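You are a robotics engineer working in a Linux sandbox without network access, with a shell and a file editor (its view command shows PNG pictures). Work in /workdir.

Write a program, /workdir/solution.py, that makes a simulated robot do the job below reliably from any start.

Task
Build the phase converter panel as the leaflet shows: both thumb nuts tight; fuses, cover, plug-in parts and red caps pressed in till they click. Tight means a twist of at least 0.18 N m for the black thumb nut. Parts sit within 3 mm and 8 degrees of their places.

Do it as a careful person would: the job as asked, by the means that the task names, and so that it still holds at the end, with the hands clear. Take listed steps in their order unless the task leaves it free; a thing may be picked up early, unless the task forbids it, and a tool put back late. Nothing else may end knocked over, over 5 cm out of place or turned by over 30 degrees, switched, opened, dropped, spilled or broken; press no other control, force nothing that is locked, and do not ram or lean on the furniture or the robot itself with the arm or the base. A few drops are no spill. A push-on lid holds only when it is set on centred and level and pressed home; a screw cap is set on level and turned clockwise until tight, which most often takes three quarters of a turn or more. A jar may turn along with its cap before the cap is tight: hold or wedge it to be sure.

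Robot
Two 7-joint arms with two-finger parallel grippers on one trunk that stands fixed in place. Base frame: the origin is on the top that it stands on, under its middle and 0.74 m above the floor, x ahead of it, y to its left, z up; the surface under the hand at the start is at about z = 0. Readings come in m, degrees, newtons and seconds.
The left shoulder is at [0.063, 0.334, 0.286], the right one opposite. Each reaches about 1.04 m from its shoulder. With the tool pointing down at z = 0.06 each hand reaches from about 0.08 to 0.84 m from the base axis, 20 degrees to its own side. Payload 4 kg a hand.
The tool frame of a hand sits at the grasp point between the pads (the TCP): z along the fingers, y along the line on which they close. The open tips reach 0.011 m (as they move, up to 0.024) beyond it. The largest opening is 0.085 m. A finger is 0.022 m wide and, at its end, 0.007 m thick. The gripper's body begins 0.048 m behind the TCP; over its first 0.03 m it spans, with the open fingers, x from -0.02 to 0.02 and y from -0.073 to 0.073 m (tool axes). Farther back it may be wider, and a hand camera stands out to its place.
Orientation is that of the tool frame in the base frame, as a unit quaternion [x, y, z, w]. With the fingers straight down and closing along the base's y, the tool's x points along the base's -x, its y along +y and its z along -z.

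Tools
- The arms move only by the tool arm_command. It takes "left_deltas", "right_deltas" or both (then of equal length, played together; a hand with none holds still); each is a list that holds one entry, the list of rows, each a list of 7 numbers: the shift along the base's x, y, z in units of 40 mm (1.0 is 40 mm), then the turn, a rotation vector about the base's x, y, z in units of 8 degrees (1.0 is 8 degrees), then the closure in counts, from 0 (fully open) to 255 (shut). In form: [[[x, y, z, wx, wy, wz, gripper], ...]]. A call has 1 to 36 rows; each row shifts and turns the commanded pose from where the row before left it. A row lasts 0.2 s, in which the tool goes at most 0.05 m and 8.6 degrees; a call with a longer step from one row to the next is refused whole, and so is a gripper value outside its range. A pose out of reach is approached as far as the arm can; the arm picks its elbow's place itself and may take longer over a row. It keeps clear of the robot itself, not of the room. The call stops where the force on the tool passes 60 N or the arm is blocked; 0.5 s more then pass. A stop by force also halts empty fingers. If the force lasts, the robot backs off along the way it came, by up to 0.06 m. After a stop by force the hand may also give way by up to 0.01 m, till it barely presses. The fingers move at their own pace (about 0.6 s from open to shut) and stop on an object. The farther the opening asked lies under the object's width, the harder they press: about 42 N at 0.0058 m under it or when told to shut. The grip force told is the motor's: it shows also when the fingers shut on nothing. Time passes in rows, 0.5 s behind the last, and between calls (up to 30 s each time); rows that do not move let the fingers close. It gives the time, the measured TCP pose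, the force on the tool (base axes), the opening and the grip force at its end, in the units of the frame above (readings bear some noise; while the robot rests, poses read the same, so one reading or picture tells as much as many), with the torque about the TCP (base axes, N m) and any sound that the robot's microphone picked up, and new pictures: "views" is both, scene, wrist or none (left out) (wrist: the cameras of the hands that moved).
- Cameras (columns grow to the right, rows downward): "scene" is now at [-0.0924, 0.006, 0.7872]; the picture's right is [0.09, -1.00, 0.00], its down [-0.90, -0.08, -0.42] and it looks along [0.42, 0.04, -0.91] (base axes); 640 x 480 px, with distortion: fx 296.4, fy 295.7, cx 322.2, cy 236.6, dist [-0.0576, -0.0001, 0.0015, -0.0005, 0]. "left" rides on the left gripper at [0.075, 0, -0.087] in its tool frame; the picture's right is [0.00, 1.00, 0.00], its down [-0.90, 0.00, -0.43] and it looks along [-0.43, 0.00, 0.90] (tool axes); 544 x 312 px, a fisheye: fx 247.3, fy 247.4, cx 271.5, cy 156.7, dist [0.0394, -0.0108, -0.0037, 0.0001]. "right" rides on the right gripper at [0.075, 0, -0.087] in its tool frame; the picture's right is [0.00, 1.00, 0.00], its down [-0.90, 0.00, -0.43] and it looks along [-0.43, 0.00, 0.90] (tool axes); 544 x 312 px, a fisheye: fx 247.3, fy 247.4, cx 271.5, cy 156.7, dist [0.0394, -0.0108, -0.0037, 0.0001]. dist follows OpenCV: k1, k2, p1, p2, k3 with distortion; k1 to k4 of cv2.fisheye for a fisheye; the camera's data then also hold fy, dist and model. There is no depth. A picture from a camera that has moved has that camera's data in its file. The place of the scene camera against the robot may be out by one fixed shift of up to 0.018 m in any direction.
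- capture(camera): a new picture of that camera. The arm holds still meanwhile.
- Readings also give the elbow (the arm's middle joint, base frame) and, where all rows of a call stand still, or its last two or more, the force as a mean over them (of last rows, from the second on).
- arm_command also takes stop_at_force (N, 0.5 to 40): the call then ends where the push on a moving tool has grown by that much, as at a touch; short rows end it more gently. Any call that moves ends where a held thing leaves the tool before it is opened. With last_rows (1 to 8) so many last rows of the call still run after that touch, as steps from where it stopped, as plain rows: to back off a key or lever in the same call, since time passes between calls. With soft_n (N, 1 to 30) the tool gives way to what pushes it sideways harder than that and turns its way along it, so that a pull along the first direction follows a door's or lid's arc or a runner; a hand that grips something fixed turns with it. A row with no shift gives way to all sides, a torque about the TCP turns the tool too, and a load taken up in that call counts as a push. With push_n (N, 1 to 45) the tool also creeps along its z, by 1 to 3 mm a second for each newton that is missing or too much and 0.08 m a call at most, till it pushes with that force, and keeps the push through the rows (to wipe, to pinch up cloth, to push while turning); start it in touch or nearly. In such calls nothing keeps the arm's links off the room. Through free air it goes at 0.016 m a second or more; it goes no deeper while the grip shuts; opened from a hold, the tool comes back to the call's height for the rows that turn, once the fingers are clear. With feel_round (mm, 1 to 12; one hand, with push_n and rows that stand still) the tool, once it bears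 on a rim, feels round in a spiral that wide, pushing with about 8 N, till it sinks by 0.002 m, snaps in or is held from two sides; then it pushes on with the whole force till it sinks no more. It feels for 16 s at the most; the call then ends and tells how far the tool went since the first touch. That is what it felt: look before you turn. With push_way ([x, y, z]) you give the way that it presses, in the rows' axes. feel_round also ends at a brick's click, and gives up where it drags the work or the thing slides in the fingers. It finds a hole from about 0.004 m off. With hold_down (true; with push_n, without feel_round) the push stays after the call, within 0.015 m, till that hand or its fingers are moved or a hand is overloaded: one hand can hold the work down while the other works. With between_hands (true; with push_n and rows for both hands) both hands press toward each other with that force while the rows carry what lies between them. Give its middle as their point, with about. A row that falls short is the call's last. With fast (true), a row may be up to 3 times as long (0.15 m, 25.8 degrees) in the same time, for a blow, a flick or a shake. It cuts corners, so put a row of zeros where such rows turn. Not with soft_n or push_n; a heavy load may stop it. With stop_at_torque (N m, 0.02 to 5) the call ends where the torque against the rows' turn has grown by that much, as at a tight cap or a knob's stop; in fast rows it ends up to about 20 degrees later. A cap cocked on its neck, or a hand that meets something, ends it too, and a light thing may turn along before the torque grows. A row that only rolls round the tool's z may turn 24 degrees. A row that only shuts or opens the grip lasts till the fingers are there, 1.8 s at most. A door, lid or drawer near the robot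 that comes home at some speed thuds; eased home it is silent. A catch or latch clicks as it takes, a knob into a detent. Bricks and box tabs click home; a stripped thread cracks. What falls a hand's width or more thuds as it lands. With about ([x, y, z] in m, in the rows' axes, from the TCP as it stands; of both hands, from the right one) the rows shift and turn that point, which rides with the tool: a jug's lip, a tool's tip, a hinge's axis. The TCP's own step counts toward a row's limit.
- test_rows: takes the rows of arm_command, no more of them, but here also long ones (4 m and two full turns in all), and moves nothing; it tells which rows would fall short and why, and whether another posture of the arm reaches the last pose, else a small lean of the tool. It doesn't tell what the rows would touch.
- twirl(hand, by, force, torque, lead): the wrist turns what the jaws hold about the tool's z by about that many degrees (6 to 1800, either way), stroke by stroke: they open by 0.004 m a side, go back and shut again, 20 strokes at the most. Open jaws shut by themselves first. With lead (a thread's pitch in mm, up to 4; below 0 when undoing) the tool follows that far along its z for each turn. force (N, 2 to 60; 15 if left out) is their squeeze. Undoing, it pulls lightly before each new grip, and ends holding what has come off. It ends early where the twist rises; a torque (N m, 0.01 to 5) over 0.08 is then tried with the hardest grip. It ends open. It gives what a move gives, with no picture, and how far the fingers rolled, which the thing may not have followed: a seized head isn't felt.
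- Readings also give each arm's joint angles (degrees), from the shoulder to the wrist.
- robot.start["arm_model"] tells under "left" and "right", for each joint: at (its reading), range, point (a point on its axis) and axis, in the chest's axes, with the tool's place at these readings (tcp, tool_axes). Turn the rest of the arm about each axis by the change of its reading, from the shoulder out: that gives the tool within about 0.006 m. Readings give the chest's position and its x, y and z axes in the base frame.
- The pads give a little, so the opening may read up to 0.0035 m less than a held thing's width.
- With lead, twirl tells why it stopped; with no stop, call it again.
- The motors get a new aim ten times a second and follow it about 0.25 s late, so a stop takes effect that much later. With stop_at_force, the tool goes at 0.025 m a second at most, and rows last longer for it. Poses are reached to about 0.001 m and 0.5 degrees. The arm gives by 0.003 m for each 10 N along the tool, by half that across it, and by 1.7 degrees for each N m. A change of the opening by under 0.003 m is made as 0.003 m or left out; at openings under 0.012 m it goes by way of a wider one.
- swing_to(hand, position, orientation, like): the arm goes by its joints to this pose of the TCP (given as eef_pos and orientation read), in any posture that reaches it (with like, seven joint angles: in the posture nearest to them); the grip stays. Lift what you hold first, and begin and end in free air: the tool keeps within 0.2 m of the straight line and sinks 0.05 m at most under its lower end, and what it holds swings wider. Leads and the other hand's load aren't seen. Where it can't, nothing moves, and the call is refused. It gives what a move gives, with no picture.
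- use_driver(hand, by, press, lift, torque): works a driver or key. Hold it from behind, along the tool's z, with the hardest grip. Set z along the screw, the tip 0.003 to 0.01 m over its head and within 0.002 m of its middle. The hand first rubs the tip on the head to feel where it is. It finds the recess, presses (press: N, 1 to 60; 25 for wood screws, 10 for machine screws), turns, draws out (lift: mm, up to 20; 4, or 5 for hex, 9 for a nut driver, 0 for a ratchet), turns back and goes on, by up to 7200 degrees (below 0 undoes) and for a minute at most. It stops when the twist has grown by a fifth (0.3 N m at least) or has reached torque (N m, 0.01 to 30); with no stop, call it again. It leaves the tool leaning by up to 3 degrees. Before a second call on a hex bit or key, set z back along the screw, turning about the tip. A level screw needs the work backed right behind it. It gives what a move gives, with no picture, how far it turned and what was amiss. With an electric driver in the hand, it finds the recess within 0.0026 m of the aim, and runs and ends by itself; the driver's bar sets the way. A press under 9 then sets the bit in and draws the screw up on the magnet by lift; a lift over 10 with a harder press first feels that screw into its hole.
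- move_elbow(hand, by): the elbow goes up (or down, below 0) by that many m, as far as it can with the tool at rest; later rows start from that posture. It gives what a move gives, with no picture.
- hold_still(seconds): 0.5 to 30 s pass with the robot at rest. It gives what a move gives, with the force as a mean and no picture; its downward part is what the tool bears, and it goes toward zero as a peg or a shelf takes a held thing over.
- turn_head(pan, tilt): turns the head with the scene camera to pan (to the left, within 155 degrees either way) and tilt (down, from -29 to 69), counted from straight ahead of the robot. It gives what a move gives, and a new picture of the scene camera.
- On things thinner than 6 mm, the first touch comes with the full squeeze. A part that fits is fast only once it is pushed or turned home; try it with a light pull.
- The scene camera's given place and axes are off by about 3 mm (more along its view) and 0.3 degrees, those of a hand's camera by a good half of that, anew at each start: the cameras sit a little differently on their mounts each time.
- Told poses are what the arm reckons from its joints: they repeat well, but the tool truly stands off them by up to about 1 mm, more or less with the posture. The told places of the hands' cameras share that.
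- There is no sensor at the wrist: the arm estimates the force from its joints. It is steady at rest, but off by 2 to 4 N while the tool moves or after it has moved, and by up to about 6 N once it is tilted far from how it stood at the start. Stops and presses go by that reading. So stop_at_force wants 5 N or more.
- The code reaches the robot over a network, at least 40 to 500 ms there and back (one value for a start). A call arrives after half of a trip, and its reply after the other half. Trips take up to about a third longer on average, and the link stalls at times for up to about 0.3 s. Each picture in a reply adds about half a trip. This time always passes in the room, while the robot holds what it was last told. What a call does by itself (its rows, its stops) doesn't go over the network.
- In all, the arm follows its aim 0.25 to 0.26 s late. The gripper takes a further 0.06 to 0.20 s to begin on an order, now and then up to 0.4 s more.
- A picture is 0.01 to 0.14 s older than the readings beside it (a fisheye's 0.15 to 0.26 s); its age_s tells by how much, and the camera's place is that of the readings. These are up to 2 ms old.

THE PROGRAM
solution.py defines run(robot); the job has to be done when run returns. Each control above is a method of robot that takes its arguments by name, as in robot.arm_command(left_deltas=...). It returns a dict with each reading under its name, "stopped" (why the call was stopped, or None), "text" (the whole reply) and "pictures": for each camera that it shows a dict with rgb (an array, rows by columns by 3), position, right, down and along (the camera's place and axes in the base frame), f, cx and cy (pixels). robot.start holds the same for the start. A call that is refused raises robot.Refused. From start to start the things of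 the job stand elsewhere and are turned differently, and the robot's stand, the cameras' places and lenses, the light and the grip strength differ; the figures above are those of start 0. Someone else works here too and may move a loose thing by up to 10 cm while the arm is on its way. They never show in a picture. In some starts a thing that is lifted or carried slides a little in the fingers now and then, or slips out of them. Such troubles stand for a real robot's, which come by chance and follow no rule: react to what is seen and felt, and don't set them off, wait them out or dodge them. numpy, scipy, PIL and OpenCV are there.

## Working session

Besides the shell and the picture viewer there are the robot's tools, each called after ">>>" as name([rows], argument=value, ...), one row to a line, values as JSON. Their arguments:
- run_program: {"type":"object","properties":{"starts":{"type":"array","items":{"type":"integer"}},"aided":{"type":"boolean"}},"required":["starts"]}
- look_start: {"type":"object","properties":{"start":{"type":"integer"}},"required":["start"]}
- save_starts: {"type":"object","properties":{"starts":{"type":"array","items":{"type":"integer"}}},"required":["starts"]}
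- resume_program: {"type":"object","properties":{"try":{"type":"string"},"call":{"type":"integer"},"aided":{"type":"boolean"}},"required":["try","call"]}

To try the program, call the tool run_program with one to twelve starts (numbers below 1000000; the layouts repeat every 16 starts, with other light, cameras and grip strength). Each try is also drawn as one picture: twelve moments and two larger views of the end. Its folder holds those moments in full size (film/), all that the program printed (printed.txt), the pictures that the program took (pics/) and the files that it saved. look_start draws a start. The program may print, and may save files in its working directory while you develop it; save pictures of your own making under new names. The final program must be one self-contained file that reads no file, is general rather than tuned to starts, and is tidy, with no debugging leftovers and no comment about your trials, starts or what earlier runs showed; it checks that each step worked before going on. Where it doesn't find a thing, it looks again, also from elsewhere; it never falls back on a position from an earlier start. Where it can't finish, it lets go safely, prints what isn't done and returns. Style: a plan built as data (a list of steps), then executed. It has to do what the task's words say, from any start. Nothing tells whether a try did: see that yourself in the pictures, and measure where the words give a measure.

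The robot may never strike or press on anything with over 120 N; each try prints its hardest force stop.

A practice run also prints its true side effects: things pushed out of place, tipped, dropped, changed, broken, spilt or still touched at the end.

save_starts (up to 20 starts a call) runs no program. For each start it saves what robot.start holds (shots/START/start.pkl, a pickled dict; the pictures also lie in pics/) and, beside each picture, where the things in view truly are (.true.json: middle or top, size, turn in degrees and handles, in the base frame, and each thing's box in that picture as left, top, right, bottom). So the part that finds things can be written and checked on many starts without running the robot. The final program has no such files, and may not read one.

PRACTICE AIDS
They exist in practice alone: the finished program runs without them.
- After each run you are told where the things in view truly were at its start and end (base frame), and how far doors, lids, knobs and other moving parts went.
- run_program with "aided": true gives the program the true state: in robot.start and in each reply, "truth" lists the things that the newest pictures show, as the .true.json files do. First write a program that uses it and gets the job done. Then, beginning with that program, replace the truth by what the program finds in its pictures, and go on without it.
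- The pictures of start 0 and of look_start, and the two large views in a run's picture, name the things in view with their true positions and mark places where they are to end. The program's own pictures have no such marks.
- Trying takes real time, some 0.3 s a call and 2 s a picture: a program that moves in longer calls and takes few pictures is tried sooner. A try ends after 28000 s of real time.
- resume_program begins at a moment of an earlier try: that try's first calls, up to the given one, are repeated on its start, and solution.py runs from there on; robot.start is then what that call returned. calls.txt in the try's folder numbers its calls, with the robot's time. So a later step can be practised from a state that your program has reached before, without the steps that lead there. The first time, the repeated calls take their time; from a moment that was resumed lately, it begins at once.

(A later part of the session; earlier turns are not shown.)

```bash
cd /workdir; cat dev/dbg.py; cat src/k_rig.py
```

```text
# ---- development wrapper ----
import pickle, time as _time, traceback, builtins
_KN={k.name:k for k in (FUSE,COVER,BLOCK,RELAY,CONTACTOR,RUN_CAPACITOR,START_CAPACITOR,STRAP,NUT,CAP)}
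_B=[None]; _snaps=[]; _log=open('log.txt','w'); _n=[0]; _fits=[]; _t0=_time.time()
def _r(v,k=1): return str(np.round(v,k).tolist()).replace('.0,',',').replace('.0]',']').replace(' ','')
def _say(*a):
    print(f'[{_n[0]}|{_B[0].rig.readings["time"]:.0f}]' if _B[0] else '',*a,file=_log,flush=True)
def _wrap(owner,name,after=None,before=None):
    f=owner[name] if isinstance(owner,dict) else getattr(owner,name)
    def g(*a,**k):
        m=before(*a,**k) if before else None
        r=f(*a,**k)
        if after: after(r,m,*a,**k)
        return r
    if isinstance(owner,dict): owner[name]=g
    else: setattr(owner,name,g)
def _pd(a,b): return f'd{_r((spot(b)-spot(a))/MM)} r{_r(turn_between(a,b))}'
def _ps(k,P): return f'{k.name[:9]} {_r(carry(P,k.middle)/MM,0)} up{k.up_at(P).astype(int).tolist()} z{bearing(P[:3,2]):.0f}'
def _called(r,m,s,name,**k):
    _n[0]+=1
    if r.get('stopped') or r.get('heard') or 'fall short' in r['text']: _say('   !',name,str(r.get('stopped'))[:110].replace('the force on the tool changed by as much as was asked; the commanded pose now l','TOUCH'),r.get('heard'),r['text'][r['text'].find('would fall short'):][:200] if 'would fall short' in r['text'] else '')
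_wrap(Rig,'call',_called)
_call0=Rig.call
def _call1(s,name,**k):
    try: return _call0(s,name,**k)
    except Refusal as e: _say('   REFUSED',name,e,_r(k.get('like',[]),0),_r(k.get('position',[]),3)); raise
Rig.call=_call1
_wrap(Space,'path',lambda r,m,*a:(r is None or len(r)>1) and _say('   path',r and [_r(q,0) for q in r],'%.1fs'%(_time.time()-m)),lambda *a:_time.time())
def _snap(p,m,h,*a):
    w=_B[0].world; ld=getattr(h,'load',None)
    _snaps.append(dict(n=_n[0],side=getattr(h,'side','scene'),pose=p.pose,told=p.told,tool=getattr(p,'tool',None),width=getattr(h,'width',None),balls=p.balls,load=ld and (ld.thing.kind.name,ld.held),wall=w.wall,leaflet=w.leaflet,chassis=w.chassis,seated=[(k.name,s) for k,s in w.seated],loose=[(t.kind.name,t.pose,t.blur,t.sure) for t in w.loose],ground=cv2.imencode('.png',w.ground.astype(np.uint8))[1],truth=_B[0].rig.readings.get('truth'),postures={s:x.posture for s,x in _B[0].hands.items()}))
_wrap(Hand,'look',_snap); _wrap(Scout,'look_from_head',_snap)
_wrap(globals(),'fit_pose',lambda r,m,*a,**k:_fits.append(r))
_wrap(globals(),'fit_mounts',lambda r,m,S,P:_say('mounts',len(S),[(_r(spot(M)/MM),_r(turn_between(np.eye(4),M),2)) for M in r[0].values()],_r(spot(r[1])/MM),round(bearing(r[1][:3,0]),2),round(r[2],2)))
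_wrap(World,'fit_chassis',lambda r,m,w,p,play:_say('  chassis',f'{r.score:.2f}/{r.weight:.0f}' if r else [round(f.score,2) for f in _fits[-5:]],_pd(w.chassis,r.pose) if r and w.chassis is not None else ''))
def _seen(r,m,w,p):
    ch=['-'+_ps(t.kind,t.pose) for t in m if t not in w.loose]+[('+' if t.sure else '?')+_ps(t.kind,t.pose) for t in w.loose if t not in m]+['~'+_ps(t.kind,t.pose) for t in w.loose if t in m and (length(t.middle-m[t][0])>.008 or t.kind is not m[t][1])]
    if ch: _say('  see',' | '.join(ch))
_wrap(World,'see',_seen,lambda w,p:{t:(t.middle,t.kind) for t in w.loose})
def _near(k,x):
    T=[t for t in _B[0].rig.readings.get('truth') or [] if length(np.array(t['centre'])-x)<.04]
    return [(t['name'][:12],_r((np.array(t['centre'])-x)/MM,0),t['tilt']) for t in T]
_wrap(World,'measure',lambda r,m,w,t,p,*a:_say('  measure',r,_ps(t.kind,t.pose),'moved',_r((t.middle-m[0])/MM),'best %.2f/%.0f of %d'%(*max(((f.score,f.weight) for f in _fits[m[1]:]),key=lambda s:s[1]*(s[0]-.4),default=(0,0)),len(_fits)-m[1]),'doubts',len(t.doubts),_near(t.kind,t.middle)),lambda w,t,p,*a:(t.middle,len(_fits)))
_wrap(World,'in_hand',lambda r,m,w,k,held,p:_say('  in hand %.2f %.2f/%.0f'%(_fits[-2].score,_fits[-1].score,_fits[-1].weight),_pd(held@shift(*k.middle),r@shift(*k.middle))))
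_wrap(World,'shows_seated',lambda r,m,w,k,seat,p:_say('  seated',r,'%.2f/%.0f'%(_fits[-1].score,_fits[-1].weight),_pd(w.chassis@seat,_fits[-1].pose),'chassis %.2f/%.0f'%(_fits[-2].score,_fits[-2].weight),_pd(m,w.chassis)),lambda w,*a:w.chassis)
_wrap(Scout,'travel',None,lambda s,st:_say(' travel',st.side,_r(spot(st.way[0])/MM,0),'lean',round(lean_of(st.way[0])),'q',_r(st.posture,0),'cost',round(st.cost,1)))
_wrap(Builder,'next_move',lambda r,m,s,t,seat:_say(' plan',t.kind.name[:9],r and (r.take.side,round(lean_of(r.take.way[-1])),_r(r.take.cost),'seat' if r.seating else 'any' if r.place is None else _ps(t.kind,r.place)),'%.1fs'%(_time.time()-m)),lambda *a:_time.time())
_wrap(Builder,'go_down',lambda r,m,s,h,way,f:_say('  down',r,_pd(way[-1],h.pose),'F',_r(h.push)))
_wrap(Builder,'take',lambda r,m,s,h,t,mv:_say('  took',round(h.width/MM,1),round(mv.hold.width/MM,1)))
_wrap(Hand,'feel_in',lambda r,m,h,f:_say('  FEEL',_pd(m,h.pose),h.push),lambda h,f:h.pose)
_wrap(Hand,'twirl',lambda r,m,h,*a:_say('  twirl',r,_pd(m,h.pose),h.rig.readings.get('fingers rolled'),_r(h.posture,0),'z %.1f w %.1f'%(h.pose[2,3]/MM,h.width/MM)),lambda h,*a:h.pose)
_tr=[]
_wrap(Hand,'move',lambda r,m,h,*a,**k:_tr.append((h.pose[2,3],h.push)))
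_wrap(globals(),'push',lambda r,m,h,home,w:_say('  push',h.clicked,' '.join('%.1f:%.0f'%((z-home[2,3])/MM,f) for z,f in _tr[m-1:])),lambda *a:len(_tr))
_wrap(Scout,'look_around',None,lambda s,p:_say(' search',_r(p/MM,0)))
_wrap(Builder,'carry_out',None,lambda s,st:_say('==',st.words,'%.0fs'%(_time.time()-_t0)))
_init=Scout.__init__
def _i(s,*a): _init(s,*a); _B[0]=s
Scout.__init__=_i
_short=[]
def print(*a,**k):
    if 'file' in k: return builtins.print(*a,**k)
    _say('##',*a)
    if not a[0].startswith('Done'): _short.append(f'[{_n[0]}] '+a[0][:110])
_run=run
def run(robot):
    try: _run(robot)
    except Exception: _say(traceback.format_exc()); _short.append(traceback.format_exc()[-600:])
    pickle.dump(_snaps,open('snaps.pkl','wb'))
    builtins.print(f'seated {len(_B[0].world.seated)}, {len(_snaps)} pictures, {_time.time()-_t0:.0f}s real, cpu {_time.process_time():.0f}s',*_short,sep='\n')
def _soc(r,m,w,k,place,P):
    b=max(_fits[m:],key=lambda f:f.evidence); x=carry(b.pose,k.middle)
    _say('## ASKEW',k.name,'%.2f/%.0f'%(b.score,b.weight),_r(x/MM,0),'tilt %.0f'%angle_between(b.pose[:3,:3]@k.up_at(b.pose),UP),_near(k,x))
_wrap(World,'see_askew',_soc,lambda *a:len(_fits))
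_wrap(globals(),'coaxing_move',lambda r,m,sp,t,su:_say('## COAX',t.kind.name,r and (r.take.side,round(r.opening,3),_pd(r.take.way[-1]@r.held,t.pose))))
_wrap(Builder,'enter',lambda r,m,s,h,st,g,t:_say('  entered',r,_pd(t,h.pose),_r(h.posture,0)))
_wrap(Hand,'move',lambda r,m,h,*a,**k:k.get('stop_at_force')==8 and len(a)==1 and _say('  touch',bool(r),_pd(a[0],h.pose),_r(h.posture,0)))
# ---------------------------------------------------------------------------------------------
# The robot
# ---------------------------------------------------------------------------------------------

ROW_SHIFT, ROW_TURN, MOST_ROWS = 0.04, 8.0, 36
SHUT = 255.0


@dataclass
class Load:
    thing: Thing
    width: float
    held: np.ndarray  # the part's pose in the tool's frame


class Refusal(Setback):
    """The robot did not take a call."""


class Slip(Setback):
    """A part has left the fingers."""

    def __init__(self, thing, place):
        super().__init__(f"the {thing.kind.name} slipped out of the fingers")
        self.thing, self.place = thing, place


class Rig:
    """The robot's calls, its latest readings and its hands."""

    def __init__(self, robot):
        self.robot, self.readings = robot, dict(robot.start)
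        self.hands = {side: Hand(self, side) for side in SIDES}

    def call(self, name, **arguments):
        try:
            reply = getattr(self.robot, name)(**arguments)
        except self.robot.Refused as refusal:
            raise Refusal(f"the robot refused a call: {refusal}") from refusal
        self.readings.update(reply)
        return reply

    def balls(self):
        """Balls that take in the robot as it stands."""
        arms = np.concatenate([whole_arm(hand.side, hand.posture) for hand in self.hands.values()])
        return np.concatenate([TRUNK_BALLS, arms + [0, 0, 0, 0.012]])

    def look_from_head(self, pan, tilt):
        reply = self.call("turn_head", pan=pan, tilt=tilt)
        return Picture(reply["pictures"]["scene"], balls=self.balls())


class Hand:
    def __init__(self, rig, side):
        self.rig, self.side = rig, side
        self.aim, self.closure = self.pose, 0.0  # what it was last told
        self.mount = np.eye(4)  # where its camera truly is, from where it is said to be
        self.load = None
        self.gate = None  # while it is down among the things: the pose from which it went down
        self.note_rest()

    def note_rest(self):
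        """From now on the push is counted from the present force, and a click is listened for."""
        self.resting_force, self.clicked = self._reading("wrist_force"), False

    def _reading(self, name):
        return np.array(self.rig.readings[f"{self.side}_{name}"], float)

    @property
    def pose(self):
        pose = shift(*self._reading("eef_pos"))
        pose[:3, :3] = Rotation.from_quat(self._reading("orientation")).as_matrix()
        return pose

    @property
    def posture(self):
        return self._reading("joint angles") * JOINT_SIGNS[self.side]

    @property
    def width(self):
        return float(self._reading("width"))

    @property
    def push(self):
        return (self._reading("wrist_force") - self.resting_force)[2]

    def height_over(self, tool):
        return self.pose[2, 3] - tool[2, 3]

    def boxes(self):
        """The room that the hand takes with what it holds."""
        boxes = hand_boxes(self.width, self.width)
        if self.load:
            boxes = np.concatenate([boxes, box_around(carry(self.load.held, self.load.thing.kind.points))])
        return boxes

    def _call(self, name, **arguments):
        reply = self.rig.call(name, **arguments)
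        self.clicked |= any(sound in str(reply.get("heard")) for sound in ("snap", "click"))
        if reply["stopped"]:
            self.aim = self.pose
        if self.load and ("left the tool" in str(reply["stopped"]) or self.width < self.load.width - 7 * MM):
            load, self.load = self.load, None
            raise Slip(load.thing, spot(self.pose))
        return reply

    def _rows(self, poses, step=ROW_SHIFT):
        rows = []
        for start, end in zip([self.aim, *poses], poses):
            offset, spin = spot(end) - spot(start), turn_between(start, end)
            count = int(max(length(offset) / step, length(spin) / ROW_TURN)) + 1
            row = np.concatenate([offset / ROW_SHIFT, spin / ROW_TURN]) / count
            rows += [[*row.tolist(), self.closure]] * count
        return rows

    def _play(self, rows, name="arm_command", **options):
        return self._call(name, **{f"{self.side}_deltas": [rows]}, **options)

    def _still(self, count=1):
        return [[0.0] * 6 + [self.closure]] * count

    def reaches(self, poses):
        """Whether the arm can follow some poses from where it is."""
        return "fall short" not in self._play(self._rows(poses), "test_rows")["text"]

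    def move(self, *poses, **options):
        """Goes through some poses in straight lines; gives why it stopped on the way, or None."""
        rows = self._rows(poses) + self._still()
        self.aim = poses[-1]
        for first in range(0, len(rows), MOST_ROWS):
            stopped = self._play(rows[first:first + MOST_ROWS], **options)["stopped"]
            if stopped:
                return stopped
        return None

    def check_arrival(self, pose):
        if length(spot(self.pose) - spot(pose)) > 3 * MM or length(turn_between(self.pose, pose)) > 2:
            self.aim = self.pose
            raise Setback(f"the {self.side} hand did not get where it was sent")

    def swing(self, tool, posture):
        """Goes to a pose by the joints; if the robot will not, the tool is led along the same way."""
        like = (posture * JOINT_SIGNS[self.side]).tolist()
        quaternion = Rotation.from_matrix(tool[:3, :3]).as_quat().tolist()
        try:
            if not self._call("swing_to", hand=self.side, position=spot(tool).tolist(), orientation=quaternion,
                              like=like)["stopped"]:
                self.aim = tool
        except Refusal:
            self.move(*(arm_at(self.side, between)[0] for between in np.linspace(self.posture, posture, 7)[1:-1]), tool)

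    def rise(self):
        """Goes back up the way that it came down."""
        if self.gate is not None:
            lift = np.clip(self.gate[2, 3] - self.aim[2, 3], 0, 0.025)
            self.move(shift(z=lift) @ self.aim, self.gate)
            self.gate = None

    def open_to(self, width):
        closure = float(np.clip(SHUT * (1 - width / FULL_OPENING), 0, SHUT))
        if closure != self.closure:
            self.closure = closure
            self._play(self._still())

    def let_go(self):
        """Opens the fingers a little around the load, and gives the load."""
        load, self.load = self.load, None
        self.move(self.pose)
        self.open_to(load.width + SPARE)
        return load

    def feel_in(self, force):
        """Feels round for the opening under the load, and pushes it in."""
        self.move(self.pose)
        self._play(self._still(2), push_n=force, feel_round=4)
        self.aim = self.pose

    def twirl(self, by, torque):
        """Turns a nut, and ends open; tells whether it has come tight."""
        self.load = None
        reply = self._call("twirl", hand=self.side, by=by, force=25, torque=torque, lead=float(np.sign(by)))
        self.aim, self.closure = self.pose, SHUT * (1 - self.width / FULL_OPENING)
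        return "torque asked" in str(reply["stopped"])

    def look(self):
        """A picture from the hand's camera, taken at rest."""
        picture = Picture(self._play(self._still(), views="wrist")["pictures"][self.side], balls=self.rig.balls())
        tool = picture.told @ inverse(CAMERA_MOUNT)
        tool[:3, 3] = spot(self.pose)
        picture.tool, picture.told = tool, tool @ CAMERA_MOUNT
        picture.pose, picture.hands = picture.told @ self.mount, [(hand_shadow(self.width), tool)]
        return picture
```

>>> run_program(starts=[224,225,234,235])

```text
start 224: the program ran to its end; ended at 969 s after 346 calls; force stops 0; side effects: none; picture: runs/032_start224/film.png
truly, at the start (base frame, m): panel chassis middle [0.227, 0.115, 0.056], turned 170.0 degrees; run capacitor middle [0.416, 0.409, 0.044], turned 158.0 degrees; start capacitor middle [0.438, 0.239, 0.044], turned 170.0 degrees; run capacitor middle [0.193, 0.492, 0.044], turned 58.0 degrees; brown clamp strap middle [0.329, 0.421, 0.016], turned -93.0 degrees; red terminal cap middle [0.263, 0.34, 0.009], turned -121.0 degrees; red terminal cap middle [0.477, 0.315, 0.009], turned -150.0 degrees; red terminal cap middle [0.342, 0.594, 0.009], turned -172.0 degrees; black thumb nut middle [0.345, -0.045, 0.008], turned 164.0 degrees; black thumb nut middle [0.493, -0.133, 0.008], turned -134.0 degrees; white contactor middle [0.459, -0.394, 0.022], turned 39.0 degrees; blue start relay middle [0.375, -0.119, 0.017], turned -35.0 degrees; green terminal block middle [0.485, -0.265, 0.01], turned 127.0 degrees; cartridge fuse middle [0.126, -0.24, 0.007], turned 150.0 degrees; cartridge fuse middle [0.13, -0.081, 0.007], turned 116.0 degrees; cartridge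 fuse middle [0.474, 0.0, 0.007], turned -79.0 degrees
truly, at the end (base frame, m): panel chassis middle [0.227, 0.115, 0.056], turned 170.0 degrees; run capacitor middle [0.416, 0.409, 0.044], turned 158.0 degrees; start capacitor middle [0.438, 0.239, 0.044], turned 170.0 degrees; run capacitor middle [0.193, 0.492, 0.044], turned 58.0 degrees; brown clamp strap middle [0.329, 0.421, 0.016], turned -93.0 degrees; red terminal cap middle [0.263, 0.34, 0.009], turned -121.0 degrees; red terminal cap middle [0.477, 0.315, 0.009], turned -150.0 degrees; red terminal cap middle [0.342, 0.594, 0.009], turned -172.0 degrees; black thumb nut middle [0.208, -0.265, 0.012], turned 180.0 degrees; black thumb nut middle [0.552, 0.541, 0.012], turned 59.0 degrees; white contactor middle [0.459, -0.394, 0.022], turned 39.0 degrees; blue start relay middle [0.375, -0.119, 0.017], turned -35.0 degrees; green terminal block middle [0.485, -0.265, 0.01], turned 127.0 degrees; cartridge fuse middle [0.126, -0.24, 0.007], turned 150.0 degrees; cartridge fuse middle [0.13, -0.081, 0.007], turned 116.0 degrees; cartridge fuse middle [0.474, 0.0, 0.007], turned -79.0 degrees
seated 0, 79 pictures, 751s real, cpu 77s
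[65] Trying again: no hand can get at the thumb nut.
[67] Trying again: no hand can get at the thumb nut.
[69] Trying again: no hand can get at the thumb nut.
[71] Trying again: no hand can get at the thumb nut.
[118] Trying again: the fingers did not close on the thumb nut as they should.
[194] Trying again: no hand can get at the thumb nut.
[197] Trying again: no hand can get at the thumb nut.
[199] Trying again: no hand can get at the thumb nut.
[201] Trying again: no hand can get at the thumb nut.
[341] Trying again: no hand can get at the thumb nut.
[343] Trying again: no hand can get at the thumb nut.
[345] Trying again: no hand can get at the thumb nut.
[345] Stopped, because no hand can get at the thumb nut. Not done: screw the first thumb nut tight; screw the second

start 225: the program ran to its end; ended at 1070 s after 417 calls; force stops 0; side effects: none; picture: runs/032_start225/film.png
truly, at the start (base frame, m): panel chassis middle [0.112, 0.163, 0.056], turned 179.0 degrees; run capacitor middle [0.233, 0.301, 0.044], turned -76.0 degrees; start capacitor middle [0.404, 0.428, 0.044], turned 99.0 degrees; run capacitor middle [0.343, 0.296, 0.044], turned 46.0 degrees; brown clamp strap middle [0.157, 0.394, 0.016], turned -96.0 degrees; red terminal cap middle [0.392, 0.605, 0.009], turned 56.0 degrees; red terminal cap middle [0.362, 0.144, 0.009], turned 177.0 degrees; red terminal cap middle [0.536, 0.461, 0.009], turned -103.0 degrees; black thumb nut middle [0.308, -0.126, 0.008], turned -108.0 degrees; black thumb nut middle [0.349, 0.095, 0.008], turned 119.0 degrees; white contactor middle [0.403, 0.018, 0.022], turned 74.0 degrees; blue start relay middle [0.511, -0.147, 0.017], turned 111.0 degrees; green terminal block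 middle [0.435, -0.082, 0.01], turned -41.0 degrees; cartridge fuse middle [0.4, -0.174, 0.007], turned -38.0 degrees; cartridge fuse middle [0.307, -0.254, 0.007], turned -109.0 degrees; cartridge fuse middle [0.508, -0.218, 0.007], turned 139.0 degrees
truly, at the end (base frame, m): panel chassis middle [0.112, 0.163, 0.056], turned 179.0 degrees; run capacitor middle [0.233, 0.301, 0.044], turned -76.0 degrees; start capacitor middle [0.404, 0.428, 0.044], turned 99.0 degrees; run capacitor middle [0.343, 0.296, 0.044], turned 46.0 degrees; brown clamp strap middle [0.157, 0.394, 0.016], turned -96.0 degrees; red terminal cap middle [0.392, 0.605, 0.009], turned 56.0 degrees; red terminal cap middle [0.362, 0.144, 0.009], turned 177.0 degrees; red terminal cap middle [0.536, 0.461, 0.009], turned -103.0 degrees; black thumb nut middle [0.611, 0.708, 0.012], turned 132.0 degrees; black thumb nut middle [0.333, 0.497, 0.012], turned 32.0 degrees; white contactor middle [0.403, 0.018, 0.022], turned 74.0 degrees; blue start relay middle [0.511, -0.147, 0.017], turned 111.0 degrees; green terminal block middle [0.435, -0.082, 0.01], turned -41.0 degrees; cartridge fuse middle [0.4, -0.174, 0.007], turned -38.0 degrees; cartridge fuse middle [0.307, -0.254, 0.007], turned -109.0 degrees; cartridge fuse middle [0.508, -0.218, 0.007], turned 139.0 degrees
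seated 0, 128 pictures, 818s real, cpu 90s
[58] Trying again: the thumb nut slipped out of the fingers.
[110] Trying again: no hand can get at the thumb nut.
[112] Trying again: no hand can get at the thumb nut.
[114] Trying again: no hand can get at the thumb nut.
[116] Trying again: no hand can get at the thumb nut.
[383] Trying again: no hand can get at the thumb nut.
[385] Trying again: no hand can get at the thumb nut.
[387] Trying again: no hand can get at the thumb nut.
[389] Trying again: no hand can get at the thumb nut.
[410] Trying again: no hand can get at the thumb nut.
[412] Trying again: no hand can get at the thumb nut.
[414] Trying again: no hand can get at the thumb nut.
[414] Stopped, because no hand can get at the thumb nut. Not done: screw the first thumb nut tight; screw the second

start 234: the program ran to its end; ended at 1943 s after 810 calls; force stops 0; side effects: none; picture: runs/032_start234/film.png
truly, at the start (base frame, m): panel chassis middle [0.265, 0.05, 0.056], turned -90.0 degrees; run capacitor middle [0.437, 0.037, 0.044], turned 9.0 degrees; start capacitor middle [0.387, 0.378, 0.044], turned 7.0 degrees; run capacitor middle [0.315, 0.321, 0.044], turned -41.0 degrees; brown clamp strap middle [0.177, 0.375, 0.016], turned -94.0 degrees; red terminal cap middle [0.251, 0.448, 0.009], turned 42.0 degrees; red terminal cap middle [0.459, 0.403, 0.009], turned -156.0 degrees; red terminal cap middle [0.086, 0.14, 0.009], turned 90.0 degrees; black thumb nut middle [0.437, 0.125, 0.008], turned 171.0 degrees; black thumb nut middle [0.374, -0.243, 0.008], turned 74.0 degrees; white contactor middle [0.419, -0.072, 0.022], turned -164.0 degrees; blue start relay middle [0.311, -0.284, 0.017], turned -165.0 degrees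; green terminal block middle [0.06, -0.238, 0.01], turned 105.0 degrees; cartridge fuse middle [0.147, -0.281, 0.007], turned -123.0 degrees; cartridge fuse middle [0.534, -0.279, 0.007], turned -120.0 degrees; cartridge fuse middle [0.478, -0.227, 0.007], turned -171.0 degrees
truly, at the end (base frame, m): panel chassis middle [0.265, 0.05, 0.056], turned -90.0 degrees; run capacitor middle [0.437, 0.037, 0.044], turned 9.0 degrees; start capacitor middle [0.387, 0.378, 0.044], turned 7.0 degrees; run capacitor middle [0.315, 0.321, 0.044], turned -41.0 degrees; brown clamp strap middle [0.177, 0.375, 0.016], turned -94.0 degrees; red terminal cap middle [0.251, 0.448, 0.009], turned 42.0 degrees; red terminal cap middle [0.459, 0.403, 0.009], turned -156.0 degrees; red terminal cap middle [0.086, 0.14, 0.009], turned 90.0 degrees; black thumb nut middle [0.311, -0.054, 0.116], turned 50.0 degrees; black thumb nut middle [0.311, 0.154, 0.116], turned 17.0 degrees; white contactor middle [0.419, -0.072, 0.022], turned -164.0 degrees; blue start relay middle [0.534, 0.515, 0.017], turned 124.0 degrees; green terminal block middle [0.06, -0.238, 0.01], turned 105.0 degrees; cartridge fuse middle [0.147, -0.281, 0.007], turned -123.0 degrees; cartridge fuse middle [0.534, -0.279, 0.007], turned -120.0 degrees; cartridge fuse middle [0.478, -0.227, 0.007], turned -171.0 degrees
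seated 2, 102 pictures, 1737s real, cpu 160s
[45] Trying again: no hand can get at the thumb nut.
[462] Trying again: the thumb nut slipped out of the fingers.
[483] Trying again: the thumb nut slipped out of the fingers.
[556] Trying again: the thumb nut slipped out of the fingers.
[595] Trying again: the thumb nut slides down its stud, so it is upside down.
[641] Trying again: the thumb nut slipped out of the fingers.

start 235: the program ran to its end; ended at 1406 s after 549 calls; force stops 0; side effects: none; picture: runs/032_start235/film.png
truly, at the start (base frame, m): panel chassis middle [0.252, -0.062, 0.056], turned -90.0 degrees; run capacitor middle [0.387, 0.22, 0.044], turned 4.0 degrees; start capacitor middle [0.325, 0.292, 0.044], turned -110.0 degrees; run capacitor middle [0.425, 0.043, 0.044], turned -8.0 degrees; brown clamp strap middle [0.191, 0.254, 0.016], turned -68.0 degrees; red terminal cap middle [0.424, 0.419, 0.009], turned -81.0 degrees; red terminal cap middle [0.405, 0.312, 0.009], turned 109.0 degrees; red terminal cap middle [0.3, 0.145, 0.009], turned -126.0 degrees; black thumb nut middle [0.37, -0.245, 0.008], turned -81.0 degrees; black thumb nut middle [0.386, -0.086, 0.008], turned 109.0 degrees; white contactor middle [0.555, -0.429, 0.022], turned 50.0 degrees; blue start relay middle [0.3, -0.451, 0.017], turned -91.0 degrees; green terminal block middle [0.306, -0.265, 0.01], turned -128.0 degrees; cartridge fuse middle [0.481, -0.351, 0.007], turned -100.0 degrees; cartridge fuse middle [0.403, -0.309, 0.007], turned 42.0 degrees; cartridge fuse middle [0.3, -0.351, 0.007], turned -34.0 degrees
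truly, at the end (base frame, m): panel chassis middle [0.252, -0.062, 0.056], turned -90.0 degrees; run capacitor middle [0.387, 0.22, 0.044], turned 4.0 degrees; start capacitor middle [0.325, 0.292, 0.044], turned -110.0 degrees; run capacitor middle [0.425, 0.043, 0.044], turned -8.0 degrees; brown clamp strap middle [0.191, 0.254, 0.016], turned -68.0 degrees; red terminal cap middle [0.424, 0.419, 0.009], turned -81.0 degrees; red terminal cap middle [0.405, 0.312, 0.009], turned 109.0 degrees; red terminal cap middle [0.3, 0.145, 0.009], turned -126.0 degrees; black thumb nut middle [0.399, -0.439, 0.008], turned 64.0 degrees; black thumb nut middle [0.545, 0.425, 0.012], turned 150.0 degrees; white contactor middle [0.555, -0.429, 0.022], turned 50.0 degrees; blue start relay middle [0.3, -0.451, 0.017], turned -91.0 degrees; green terminal block middle [0.306, -0.265, 0.01], turned -128.0 degrees; cartridge fuse middle [0.481, -0.351, 0.007], turned -100.0 degrees; cartridge fuse middle [0.403, -0.309, 0.007], turned 42.0 degrees; cartridge fuse middle [0.3, -0.351, 0.007], turned -34.0 degrees
seated 0, 73 pictures, 1127s real, cpu 102s
[53] Trying again: the fingers did not close on the thumb nut as they should.
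[373] Trying again: no hand can get at the thumb nut.
[375] Trying again: no hand can get at the thumb nut.
[377] Trying again: no hand can get at the thumb nut.
[379] Trying again: no hand can get at the thumb nut.
[548] Stopped, because no way was found with the thumb nut. Not done: screw the first thumb nut tight; screw the sec
```

```bash
cd /workdir; cut -c1-200 runs/032_start224/log.txt | head -120
```

```text
[1|1]  travel left [116,645,380] lean 0 q [80,1,-0,92,0,87,-90] cost 0.0
[3|16]  travel right [116,-645,380] lean 0 q [-80,1,0,92,0,87,90] cost 0.0
[6|31]   chassis 0.81/562 
[6|31]  travel right [263,141,205] lean 0 q [67,32,0,81,0,66,37] cost 8.8
[9|42]   chassis 0.77/1094 d[4.5,-3.1,-0.6] r[0.1,0.1,-0.2]
[9|42]  travel right [184,141,205] lean 0 q [75,29,0,87,0,64,-75] cost 6.7
[11|50]   chassis 0.83/1079 d[-0.7,-0.6,-0.6] r[-0.2,-0.3,0.1]
[11|50]  travel right [201,79,205] lean 0 q [48,25,32,98,-15,61,-154] cost 7.6
[13|56]   chassis 0.81/1196 d[0.3,-0.7,-0.3] r[-0.3,-0.1,-0.1]
[13|56]  travel right [116,-645,380] lean 0 q [-80,1,0,92,0,87,90] cost 0.0
[15|71]  travel left [267,137,205] lean 0 q [-43,4,0,123,0,53,-73] cost 8.8
[18|80]   chassis 0.75/1061 d[-0.1,3.4,-1.6] r[0.6,0.2,0.4]
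[18|80]  travel left [188,137,205] lean 0 q [-56,-2,0,130,0,52,154] cost 7.5
[21|95]   chassis 0.82/1092 d[-1.7,-3.6,-2.2] r[-0.4,0.2,0.1]
[21|95]  travel left [227,69,205] lean 0 q [-57,8,0,119,0,53,33] cost 6.8
[23|103]   chassis 0.78/1181 d[3.5,-0.1,-2] r[-0.2,-0.3,0]
[23|103] mounts 6 [('[0,1.3,-1.3]', '[-0.11,0.32,0.35]'), ('[-0.7,0.9,-0.2]', '[0.05,0.19,-0.11]')] [227.5,115.1,-0] 169.83 0.87
[23|103]   see +fuse cove [394,-237,23] up[0, 0, 1] z150 | +clamp str [329,421,16] up[0, 0, 1] z-117 | +green ter [484,-265,10] up[-1, 0, 0] z-162 | +blue rela [373,-119,17] up[0, 1, 0] z-123 | +red c
[23|103]   see ~green ter [491,-272,10] up[1, 0, 0] z18
[23|103] == screw the first thumb nut tight 73s
[23|103]  travel left [267,-68,128] lean 42 q [-89,39,0,105,49,60,-138] cost 0.7
[26|121]   see ~white con [454,-387,29] up[0, 0, 0] z-153
[26|121]   BEND 0.007
[26|121]   NUTFACE [0,0,1] -> [0,0,1] lie
[26|121]   measure True thumb nut [345,-45,8] up[0, 0, 1] z89 moved [0,-0,0] best 0.82/65 of 9 doubts 0 []
[30|131]   down False d[-0,0.1,0.3] r[0.2,0,0.1] F 0.9
[32|135]   took 24.8 25.2
[32|135]  travel left [153,-92,128] lean 42 q [-95,51,0,78,25,87,-150] cost 2.3
[34|138]   in hand 0.48 0.82/55 d[-0.7,0,-2] r[0,0,0]
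[37|147]    ! arm_command stopped in row 6 (left hand): TOUCHi None 
[37|147]   down True d[0.2,-0,5.3] r[0,0,-0] F 0.5
[40|152]  travel left [414,-134,128] lean 42 q [-72,42,0,97,63,46,-121] cost 0.6
[40|152]    path ['[-79,44,-12,87,12,100,-132]', '[-72,42,0,97,63,46,-121]'] 0.4s
[44|161]   BEND 0.007
[44|161]   NUTFACE [0,0,1] -> [0,0,1] lie
[44|161]   measure True thumb nut [494,-133,8] up[0, 0, 1] z40 moved [0,-0,0] best 0.81/65 of 9 doubts 0 []
[48|171]   down False d[0.3,-0.2,0.2] r[0.2,0.1,-0.1] F -0.6
[50|174]   took 25.6 25.2
[50|174]  travel left [461,592,127] lean 48 q [62,40,0,110,-65,55,-37] cost 0.0
[50|174]    path ['[-71,29,-3,94,55,54,-104]', '[61,26,2,105,-57,66,-54]', '[62,40,0,110,-65,55,-37]'] 0.3s
[55|188]   in hand 0.25 0.87/55 d[-0.6,0.1,-1.4] r[0,0,0]
[58|197]    ! arm_command stopped in row 6 (left hand): TOUCHi None 
[58|197]   down True d[-0.2,-0.1,4.4] r[-0.1,-0.4,-0.2] F 2.0
[61|201]  travel left [578,540,142] lean 0 q [22,42,0,76,0,62,22] cost 5.5
[61|201]    path ['[61,37,2,110,-63,58,-40]', '[22,42,0,76,0,62,22]'] 0.1s
[65|210]   NUTFACE [-0.89,0.46,-0] -> [-0.89,0.46,-0] lie
[65|210]   measure True thumb nut [552,542,13] up[1, 0, 0] z153 moved [-0,-0,-0] best 0.83/56 of 6 doubts 0 []
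[65|210] ## Trying again: no hand can get at the thumb nut.
[65|210]  travel left [580,542,142] lean 0 q [22,42,0,75,0,62,22] cost 5.1
[67|213]   NUTFACE [-0.88,0.47,-0] -> [-0.88,0.47,-0] lie
[67|213]   measure True thumb nut [552,542,13] up[1, 0, 0] z152 moved [0,0,0] best 0.86/56 of 2 doubts 0 []
[67|213] ## Trying again: no hand can get at the thumb nut.
[67|213]  travel left [580,542,142] lean 0 q [22,42,0,75,0,62,22] cost 5.1
[69|216]   NUTFACE [-0.88,0.47,-0] -> [-0.88,0.47,-0] lie
[69|216]   measure True thumb nut [552,542,13] up[1, 0, 0] z152 moved [-0,0,-0] best 0.85/56 of 2 doubts 0 []
[69|216] ## Trying again: no hand can get at the thumb nut.
[69|216]  travel left [580,542,142] lean 0 q [22,42,0,75,0,62,22] cost 5.1
[71|219]   NUTFACE [-0.88,0.47,-0] -> [-0.88,0.47,-0] lie
[71|219]   measure True thumb nut [552,542,13] up[1, 0, 0] z152 moved [-0,-0,0] best 0.86/56 of 2 doubts 0 []
[71|219] ## Trying again: no hand can get at the thumb nut.
[71|219]  travel left [288,-56,128] lean 42 q [-46,55,0,66,-20,95,154] cost 0.3
[71|219]    path ['[23,33,-1,51,0,93,22]', '[-45,47,-0,59,-21,110,148]', '[-46,55,0,66,-20,95,154]'] 0.3s
[76|236]   BEND 0.006
[76|236]   NUTFACE [-0,0,1] -> [-0,0,1] lie
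[76|236]   measure True thumb nut [211,-34,8] up[0, 0, 1] z154 moved [1.2,1.1,0] best 0.76/65 of 1 doubts 0 []
[80|246]   down False d[-0.2,-0.3,-0.5] r[0.2,-0,-0.1] F 0.0
[82|249]   took 24.8 25.2
[82|249]  travel left [380,545,128] lean 42 q [66,31,0,124,-61,50,148] cost 2.3
[82|249]    path ['[-48,57,-5,57,-13,104,155]', '[66,31,0,124,-61,50,148]'] 0.3s
[86|259]   in hand 0.76 0.85/56 d[0.2,0.2,-1.2] r[0,0,0]
[89|268]    ! arm_command stopped in row 6 (left hand): TOUCHi None 
[89|268]   down True d[0.5,-0.1,5.4] r[0.1,-0.3,0.1] F 2.5
[92|272]  travel left [393,562,128] lean 42 q [64,37,0,110,-47,59,144] cost 0.2
[95|279]   BEND 0.005
[95|279]   NUTFACE [-0,0,1] -> [-0,0,1] lie
[95|279]   measure True thumb nut [451,505,8] up[0, 0, 1] z162 moved [1.1,-0.3,0] best 0.81/65 of 1 doubts 0 []
[99|291]   down False d[-0,-0.2,0] r[0.1,-0,-0] F 0.9
[101|294]   took 26.0 25.2
[101|294]  travel left [373,562,128] lean 42 q [66,36,0,112,-46,60,145] cost 0.5
[103|297]   in hand 0.81 0.85/58 d[0.2,0.1,-1.4] r[0,0.1,0]
[103|297]   see ?run capac [188,493,43] up[0, 0, 1] z0
[106|306]    ! arm_command stopped in row 6 (left hand): TOUCHi None 
[106|306]   down True d[0.4,-0.3,5.3] r[0.1,-0,-0.2] F 2.6
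[109|310]  travel left [361,574,127] lean 48 q [86,42,-22,110,-35,56,139] cost 1.0
[112|318]   BEND 0.006
[112|318]   NUTFACE [-0,0,1] -> [-0,0,1] lie
[112|318]   measure True thumb nut [431,504,8] up[0, 0, 1] z129 moved [1.1,-1,0.1] best 0.82/61 of 1 doubts 0 []
[116|330]   down False d[0.3,-0.1,0.5] r[0.1,-0.1,0.1] F 2.3
[118|334] ## Trying again: the fingers did not close on the thumb nut as they should.
[119|335]  travel left [417,528,137] lean 0 q [29,26,0,108,0,46,-91] cost 6.8
[119|335]    path ['[87,39,-23,109,-35,60,136]', '[29,23,-0,106,0,51,-91]', '[29,26,0,108,0,46,-91]'] 0.1s
[125|354]   see -thumb nut [431,504,8] up[0, 0, 1] z129 | +thumb nut [473,462,8] up[0, 0, 1] z125
[125|354]  travel left [424,546,127] lean 48 q [59,44,0,99,-43,71,-34] cost 0.3
[125|354]    path ['[27,23,3,106,-1,51,-89]', '[59,44,0,99,-43,71,-34]'] 0.1s
[128|362]   BEND 0.043
[128|362]   NUTFACE [-0,0,1] -> [-0,0,1] lie
[128|362]   measure True thumb nut [472,463,8] up[0, 0, 1] z138 moved [-1,1,0] best 0.75/54 of 5 doubts 0 []
[132|372]   down False d[-0.2,-0.3,0.2] r[-0.2,-0.2,0.1] F 1.9
[134|376]   took 24.8 25.2
[134|376]  travel left [232,-93,128] lean 42 q [-41,37,0,111,-57,53,-42] cost 1.0
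[134|376]    path ['[54,37,3,102,-43,69,-39]', '[-41,37,0,111,-57,53,-42]'] 0.3s
[138|385]   in hand 0.09 0.56/50 d[-0.3,0.1,-0.1] r[0,0,-0]
[141|394]    ! arm_command stopped in row 6 (left hand): TOUCHi None 
[141|394]   down True d[-0.1,0.5,4.8] r[0.1,-0.1,0.3] F 2.0
[144|398]  travel left [273,-150,127] lean 48 q [-47,63,0,55,-33,98,139] cost 0.1
[148|414]   BEND 0.008
[148|414]   NUTFACE [-0,0,1] -> [-0,0,1] lie
[148|414]   measure True thumb nut [175,-149,8] up[0, 0, 1] z179 moved [-0.3,0.6,0] best 0.83/61 of 1 doubts 0 []
[152|424]   down False d[-0.8,0.3,-0.3] r[0.1,-0.2,-0.2] F 1.0
[154|427]   took 25.6 25.2
[154|427]  travel left [390,575,127] lean 42 q [62,42,0,99,-37,70,145] cost 1.1
[154|427]    path ['[-50,51,1,61,-32,96,134]', '[62,35,0,96,-36,78,139]', '[62,42,0,99,-37,70,145]'] 0.2s
[159|438]   in hand 0.83 0.84/55 d[-0.7,0.1,-2.1] r[0,0,0]
[162|447]    ! arm_command stopped in row 6 (left hand): TOUCHi None 
[162|447]   down True d[0.2,0.5,5.5] r[0.1,0.2,0.2] F 1.9
[165|451]  travel left [373,562,128] lean 42 q [66,36,0,112,-46,60,145] cost 0.5
[168|457]   BEND 0.017
[168|457]   NUTFACE [0,-0,1] -> [0,-0,1] lie
[168|457]   measure True thumb nut [431,505,8] up[0, 0, 1] z-54 moved [0.6,-0.4,0.1] best 0.80/65 of 1 doubts 0 []
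[172|467]   down False d[0.2,-0.2,-0] r[-0,0.2,0] F 1.3
```

```bash
cd /workdir; cat src/j_routes.py; grep -n "NUT" -A12 src/d_models.py | head -120
```

```text
# ---------------------------------------------------------------------------------------------
# Planning how a part gets to its seat: in one move, or set down and taken anew on the way
# ---------------------------------------------------------------------------------------------

MOVE_COST = 10
USUAL_COST = 0.8  # what a stance is expected to cost before it has been worked out
MOST_MOVES = 4


@dataclass
class Move:
    """A part is taken with one hold and brought to a place."""
    hold: Hold
    take: Stance
    held: np.ndarray  # the part's pose in the tool's frame
    place: np.ndarray  # None: any place on the bench will do
    seating: Stance  # None unless that place is the part's seat
    opening: float  # of the fingers on their way down


def way_down(tool, width, part, gate=TRAVEL_HEIGHT):
    """The poses from above the travel height down to a tool that holds the points of a part."""
    lifted = shift(*0.025 * unit(Z - tool[2, 1] * tool[:3, 1])) @ tool
    lowest = min(part[:, 2].min() + 0.025, carry(lifted, box_corners(hand_boxes(width, width)))[:, 2].min())
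    back = max(0.02, (gate - lowest) / -tool[2, 2])
    return [lifted @ shift(z=-back), lifted @ shift(z=-back / 2), lifted, tool]


def stance_at(space, kind, place, tool, width, seats):
    """The stance in which a hand takes a part from a place or leaves it there."""
    boxes, part = hand_boxes(width, width + SPARE), carry(place, kind.points)
    if not seats:
        return space.stance(way_down(tool, width, part), boxes, load=box_around(carry(inverse(tool), part)))
    tips = tool[2, 3] - tip_reach(width)
    gate = max(0.13, part[:, 2].min() + 0.045)
    stance = space.stance(way_down(tool, width, part, gate), boxes, above=tips + 0.015, roomy=0.008)
    for roll in kind.strokes if stance else ():
        cramped = space.hand_gap(tool @ turn(z=roll), boxes, tips + 0.015) < 4 * MM
        stance.cost += 1.5 * (cramped or stance.posture[6] + roll > JOINT_HIGH[6] - 10)
    return stance


def staging_places(world, thing):
    """Poses in which a part could be set down on the bare bench, and what each costs."""
    kind, room, spots = thing.kind, world.room(thing), []
    cornered = np.maximum(0, 1 - world.openness() / 0.2)
    awkward = np.maximum(0, np.abs(FROM_SHOULDERS - 0.46) - 0.14)
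    for unhandy in (awkward.max(axis=0), *awkward):
        merit = np.minimum(room, 0.06 + kind.radius) - 0.6 * unhandy - 0.03 * length(CELLS - spot(world.chassis))
        merit -= 0.3 * np.maximum(0, 0.22 - CELLS[..., 0]) + 0.05 * cornered
        for _ in range(3):
            for place in spots:
                merit[length(CELLS - place) < 0.08] = -1
            spots.append(CELLS[np.unravel_index(merit.argmax(), merit.shape)])
    places, costs = [], []
    for (x, y, _), up in product(spots, (up for up in kind.ups if np.count_nonzero(up) == 1)):
        for yaw in [0] if kind.round and abs(up[2]) else range(0, 360, 30):
            pose = kind.resting(up, x, y, yaw)
            cells = np.clip(cell_of(carry(pose, kind.points[::7])), 0, np.array(room.shape) - 1)
            free = room[cells[:, 0], cells[:, 1]].min()
            if free > 0.012:
                places.append(pose)
                costs.append(2 * max(0, 1 - free / 0.05) + 5 * cornered[tuple(cell_of(np.array([x, y])))]
                             + 3 * (kind.round and up is not kind.ups[0]))
    return places, costs


class Router:
    """Searches the ways of holding a part and the places where it can rest for the cheapest route.

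    A stance is worked out only once a route that looks best leads through it.
    """

    def __init__(self, spaces, thing, staging, seat, surcharge):
        self.spaces, self.kind, self.seat = spaces, thing.kind, seat
        self.places = np.array([thing.pose, *staging[0], *([] if seat is None else [seat])])
        self.surcharge, self.stances = surcharge, {}
        holds = self.kind.holds
        self.tools = (self.places[:, None, None] @ np.array(self.kind.turns)[None, None]
                      @ np.array([hold.pose for hold in holds])[None, :, None])
        lean, tilt = lean_of(self.tools), np.abs(self.tools[..., 2, 1])
        cost = lean / 25 + np.array([hold.rank / 2 for hold in holds])[:, None]
        cost[1:len(staging[0]) + 1] += np.array(staging[1])[:, None, None] / 2
        cost[0] += 10 * tilt[0]
        tilt[0] = 0
        cost[(lean > MOST_LEAN + 0.5) | (tilt > 0.05)] = np.inf
        if seat is not None:
            cost[-1, [not hold.seats for hold in holds]] = np.inf
        wrists = self.tools[..., :3, 3] - WRIST * self.tools[..., :3, 2]
        reach = np.stack([length(wrists - shoulder(side)) for side in SIDES], axis=1)
        self.base = np.where((reach > 0.235) & (reach < 0.725), cost[:, None], np.inf)  # place, side, hold, turn
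        for side, hold, spin in np.argwhere(np.isfinite(self.base[0])):
            self.base[0, side, hold, spin] += surcharge(list(SIDES)[side], self.tools[0, hold, spin], True)
        self.cost = self.base + USUAL_COST
        self.least = self.cost.min(axis=3)

    def _work_out(self, key):
        place, side, hold, spin = key
        side, tool = list(SIDES)[side], self.tools[place, hold, spin]
        seats = self.seat is not None and place == len(self.places) - 1
        stance = stance_at(self.spaces[side], self.kind, self.places[place], tool, self.kind.holds[hold].width, seats)
        self.stances[key] = stance
        self.cost[key] = self.base[key] + stance.cost + self.surcharge(side, tool, False) if stance else np.inf
        self.least[key[:3]] = self.cost[key[:3]].min()

    def _cheapest(self):
        """The keys of the stances, taking and leaving in turn, along the route that looks best."""
        cost = self.least.reshape(len(self.places), -1)
        ends = np.arange(1, len(self.places)) if self.seat is None else np.array([len(self.places) - 1])
        at, trail, best = np.where(np.arange(len(self.places)) == 0, 0, np.inf), [], (np.inf, 0, 0)
        for moves in range(1, MOST_MOVES + 1):
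            if best[0] < moves * MOVE_COST:
                break
            taking = at[:, None] + cost
            leaving = taking.min(axis=0) + cost + MOVE_COST
            trail.append((taking.argmin(axis=0), leaving.argmin(axis=1)))
            at = leaving.min(axis=1)
            best = min(best, (at[ends].min(), moves, ends[at[ends].argmin()]))
            at[[0, *ends]] = np.inf
        keys, (_, moves, place) = [], best
        for source, grasps in reversed(trail[:moves]):
            grasp = np.unravel_index(grasps[place], self.cost.shape[1:3])
            for stop in place, source[grasps[place]]:
                keys.insert(0, (stop, *grasp, self.cost[(stop, *grasp)].argmin()))
            place = keys[0][0]
        return keys

    def first_move(self):
        """The first move of the best route, or None if there is no route."""
        for _ in range(1500):
            keys = self._cheapest()
            unknown = [key for key in keys if key not in self.stances]
            if not keys:
                return None
            if not unknown:
                (_, _, hold, spin), (place, _, _, last_spin) = keys[:2]
                held = inverse(self.tools[0, hold, spin]) @ self.places[0]
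                goal = self.tools[place, hold, last_spin] @ held
                seating = self.stances[keys[1]] if self.seat is not None and len(keys) == 2 else None
                hold = self.kind.holds[hold]
                return Move(hold, self.stances[keys[0]], held, goal, seating, hold.width + SPARE)
            for key in unknown:
                self._work_out(key)
        return None


def coaxing_move(spaces, thing, surcharge):
    """A move for a part in a tight spot, or None.

    The hand comes down askew or off the part's middle, and the closing fingers push the part straight.
    """
    kind, part, choices = thing.kind, carry(thing.pose, thing.kind.points), []
    errors = [(abs(yaw) / 15 + abs(aside) / 10 + abs(tilt) / 5, turn(z=yaw), shift(y=aside * MM) @ turn(x=tilt))
              for yaw, aside, tilt in product((0, 18, -18, 35, -35), (0, 12, -12, 24, -24), (0, 12, -12))]
    for hold, spin in product(kind.holds, kind.turns[::2] if kind.round else kind.turns):
        exact = thing.pose @ spin @ hold.pose
        if lean_of(exact) < MOST_LEAN + 8 and abs(exact[2, 1]) < 0.2:
            centre, held = shift(*spot(exact)), inverse(exact) @ thing.pose
            for side in SIDES:
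                usual = lean_of(exact) / 25 + hold.rank / 2 + surcharge(side, exact, True) / 3
                choices += [(usual + cost, side, hold, held, centre @ yaw @ inverse(centre) @ exact @ offset)
                            for cost, yaw, offset in errors]
    for _, side, hold, held, tool in sorted(choices, key=lambda choice: choice[0])[:6000]:
        if spaces[side].hand_gap(tool, hand_boxes(hold.width, hold.width + SPARE)) < 2 * MM:
            continue
        local = carry(inverse(tool), part)
        opening = next((opening for opening in np.linspace(hold.width + SPARE, FULL_OPENING, 6)
                        if box_gaps(hand_boxes(opening, opening), local).min() > 3 * MM), None)
        stance = opening and spaces[side].stance(way_down(tool, hold.width, part), hand_boxes(hold.width, opening),
                                                 load=box_around(local))
        if stance and np.isfinite(surcharge(side, tool, False)):
            return Move(hold, stance, held, None, None, opening)
    return None


def viewpoints(point, distance):
    """Tools above the travel height whose cameras look at a point from all around."""
    corners = box_corners(hand_boxes(FULL_OPENING, FULL_OPENING))
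    for heading in range(0, 360, 30):
        for lean in (0, 20, 33, -22, -50):
            tool = hand_down(heading, lean)
            along = (tool @ CAMERA_MOUNT)[:3, 2]
            tool = shift(*(point - spot(tool @ CAMERA_MOUNT) - distance * along)) @ tool
            too_low = max(0, TRAVEL_HEIGHT - carry(tool, corners)[:, 2].min())
            yield shift(*along * too_low / along[2]) @ tool


214:NUT = Kind(
215-    "thumb nut",
216-    [Prism(Circle(13.2), 3.5, 14.5, "black"), Prism(Circle(12), 14.5, 16, "black"),
217-     Prism(Circle(7), 0, 3.5, "black"), Prism(Circle(3.1), 16, 16.2, "hole")],
218-    "black", (Z, X, -Z), ROUND, [Grip((25.2, 25.2, 15), (0, 0, 8.5), (Y,), seats=True)], strokes=(50, 100, 150, 190))
219:NUT_OVER = shift(*NUT.middle) @ turn(x=180) @ shift(*-NUT.middle)
220-CAP = Kind(
221-    "red cap",
222-    [Prism(Circle(14.7), 11, 17, "red"), Prism(Circle(14.7), 0, 11, "red", [Circle(11.5)])],
223-    "red", (Z, X, -Z), ROUND, [Grip((29.4, 29.4, 16), (0, 0, 9), (Y,), seats=True)])
224-
225-
226-def chassis_body():
227-    """Its x runs from the contactor's socket to the terminal block's, its y toward the rings."""
228-    body = [Prism(Rect(299, 169), 0, 30, "plate"), Prism(Rect(92.5, 62.6, 44, -40), 30, 37.7, "black")]
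229-    body += [Prism(Circle(23.8, x, 46), 30, 42, "black", [Circle(20.7, x, 46)]) for x in (-52, 0, 52)]
230-    sockets = (-112, 44, 54, 22, 13.5), (-48, 34, 34, 17, 8.5), (125, 20, 40, 10, 10)
231-    for x, width, depth, strip, apart in sockets:
--
253:                 "yellow": [FUSE], "cream": [CONTACTOR, RUN_CAPACITOR], "black": [NUT]}
254-
255-
```

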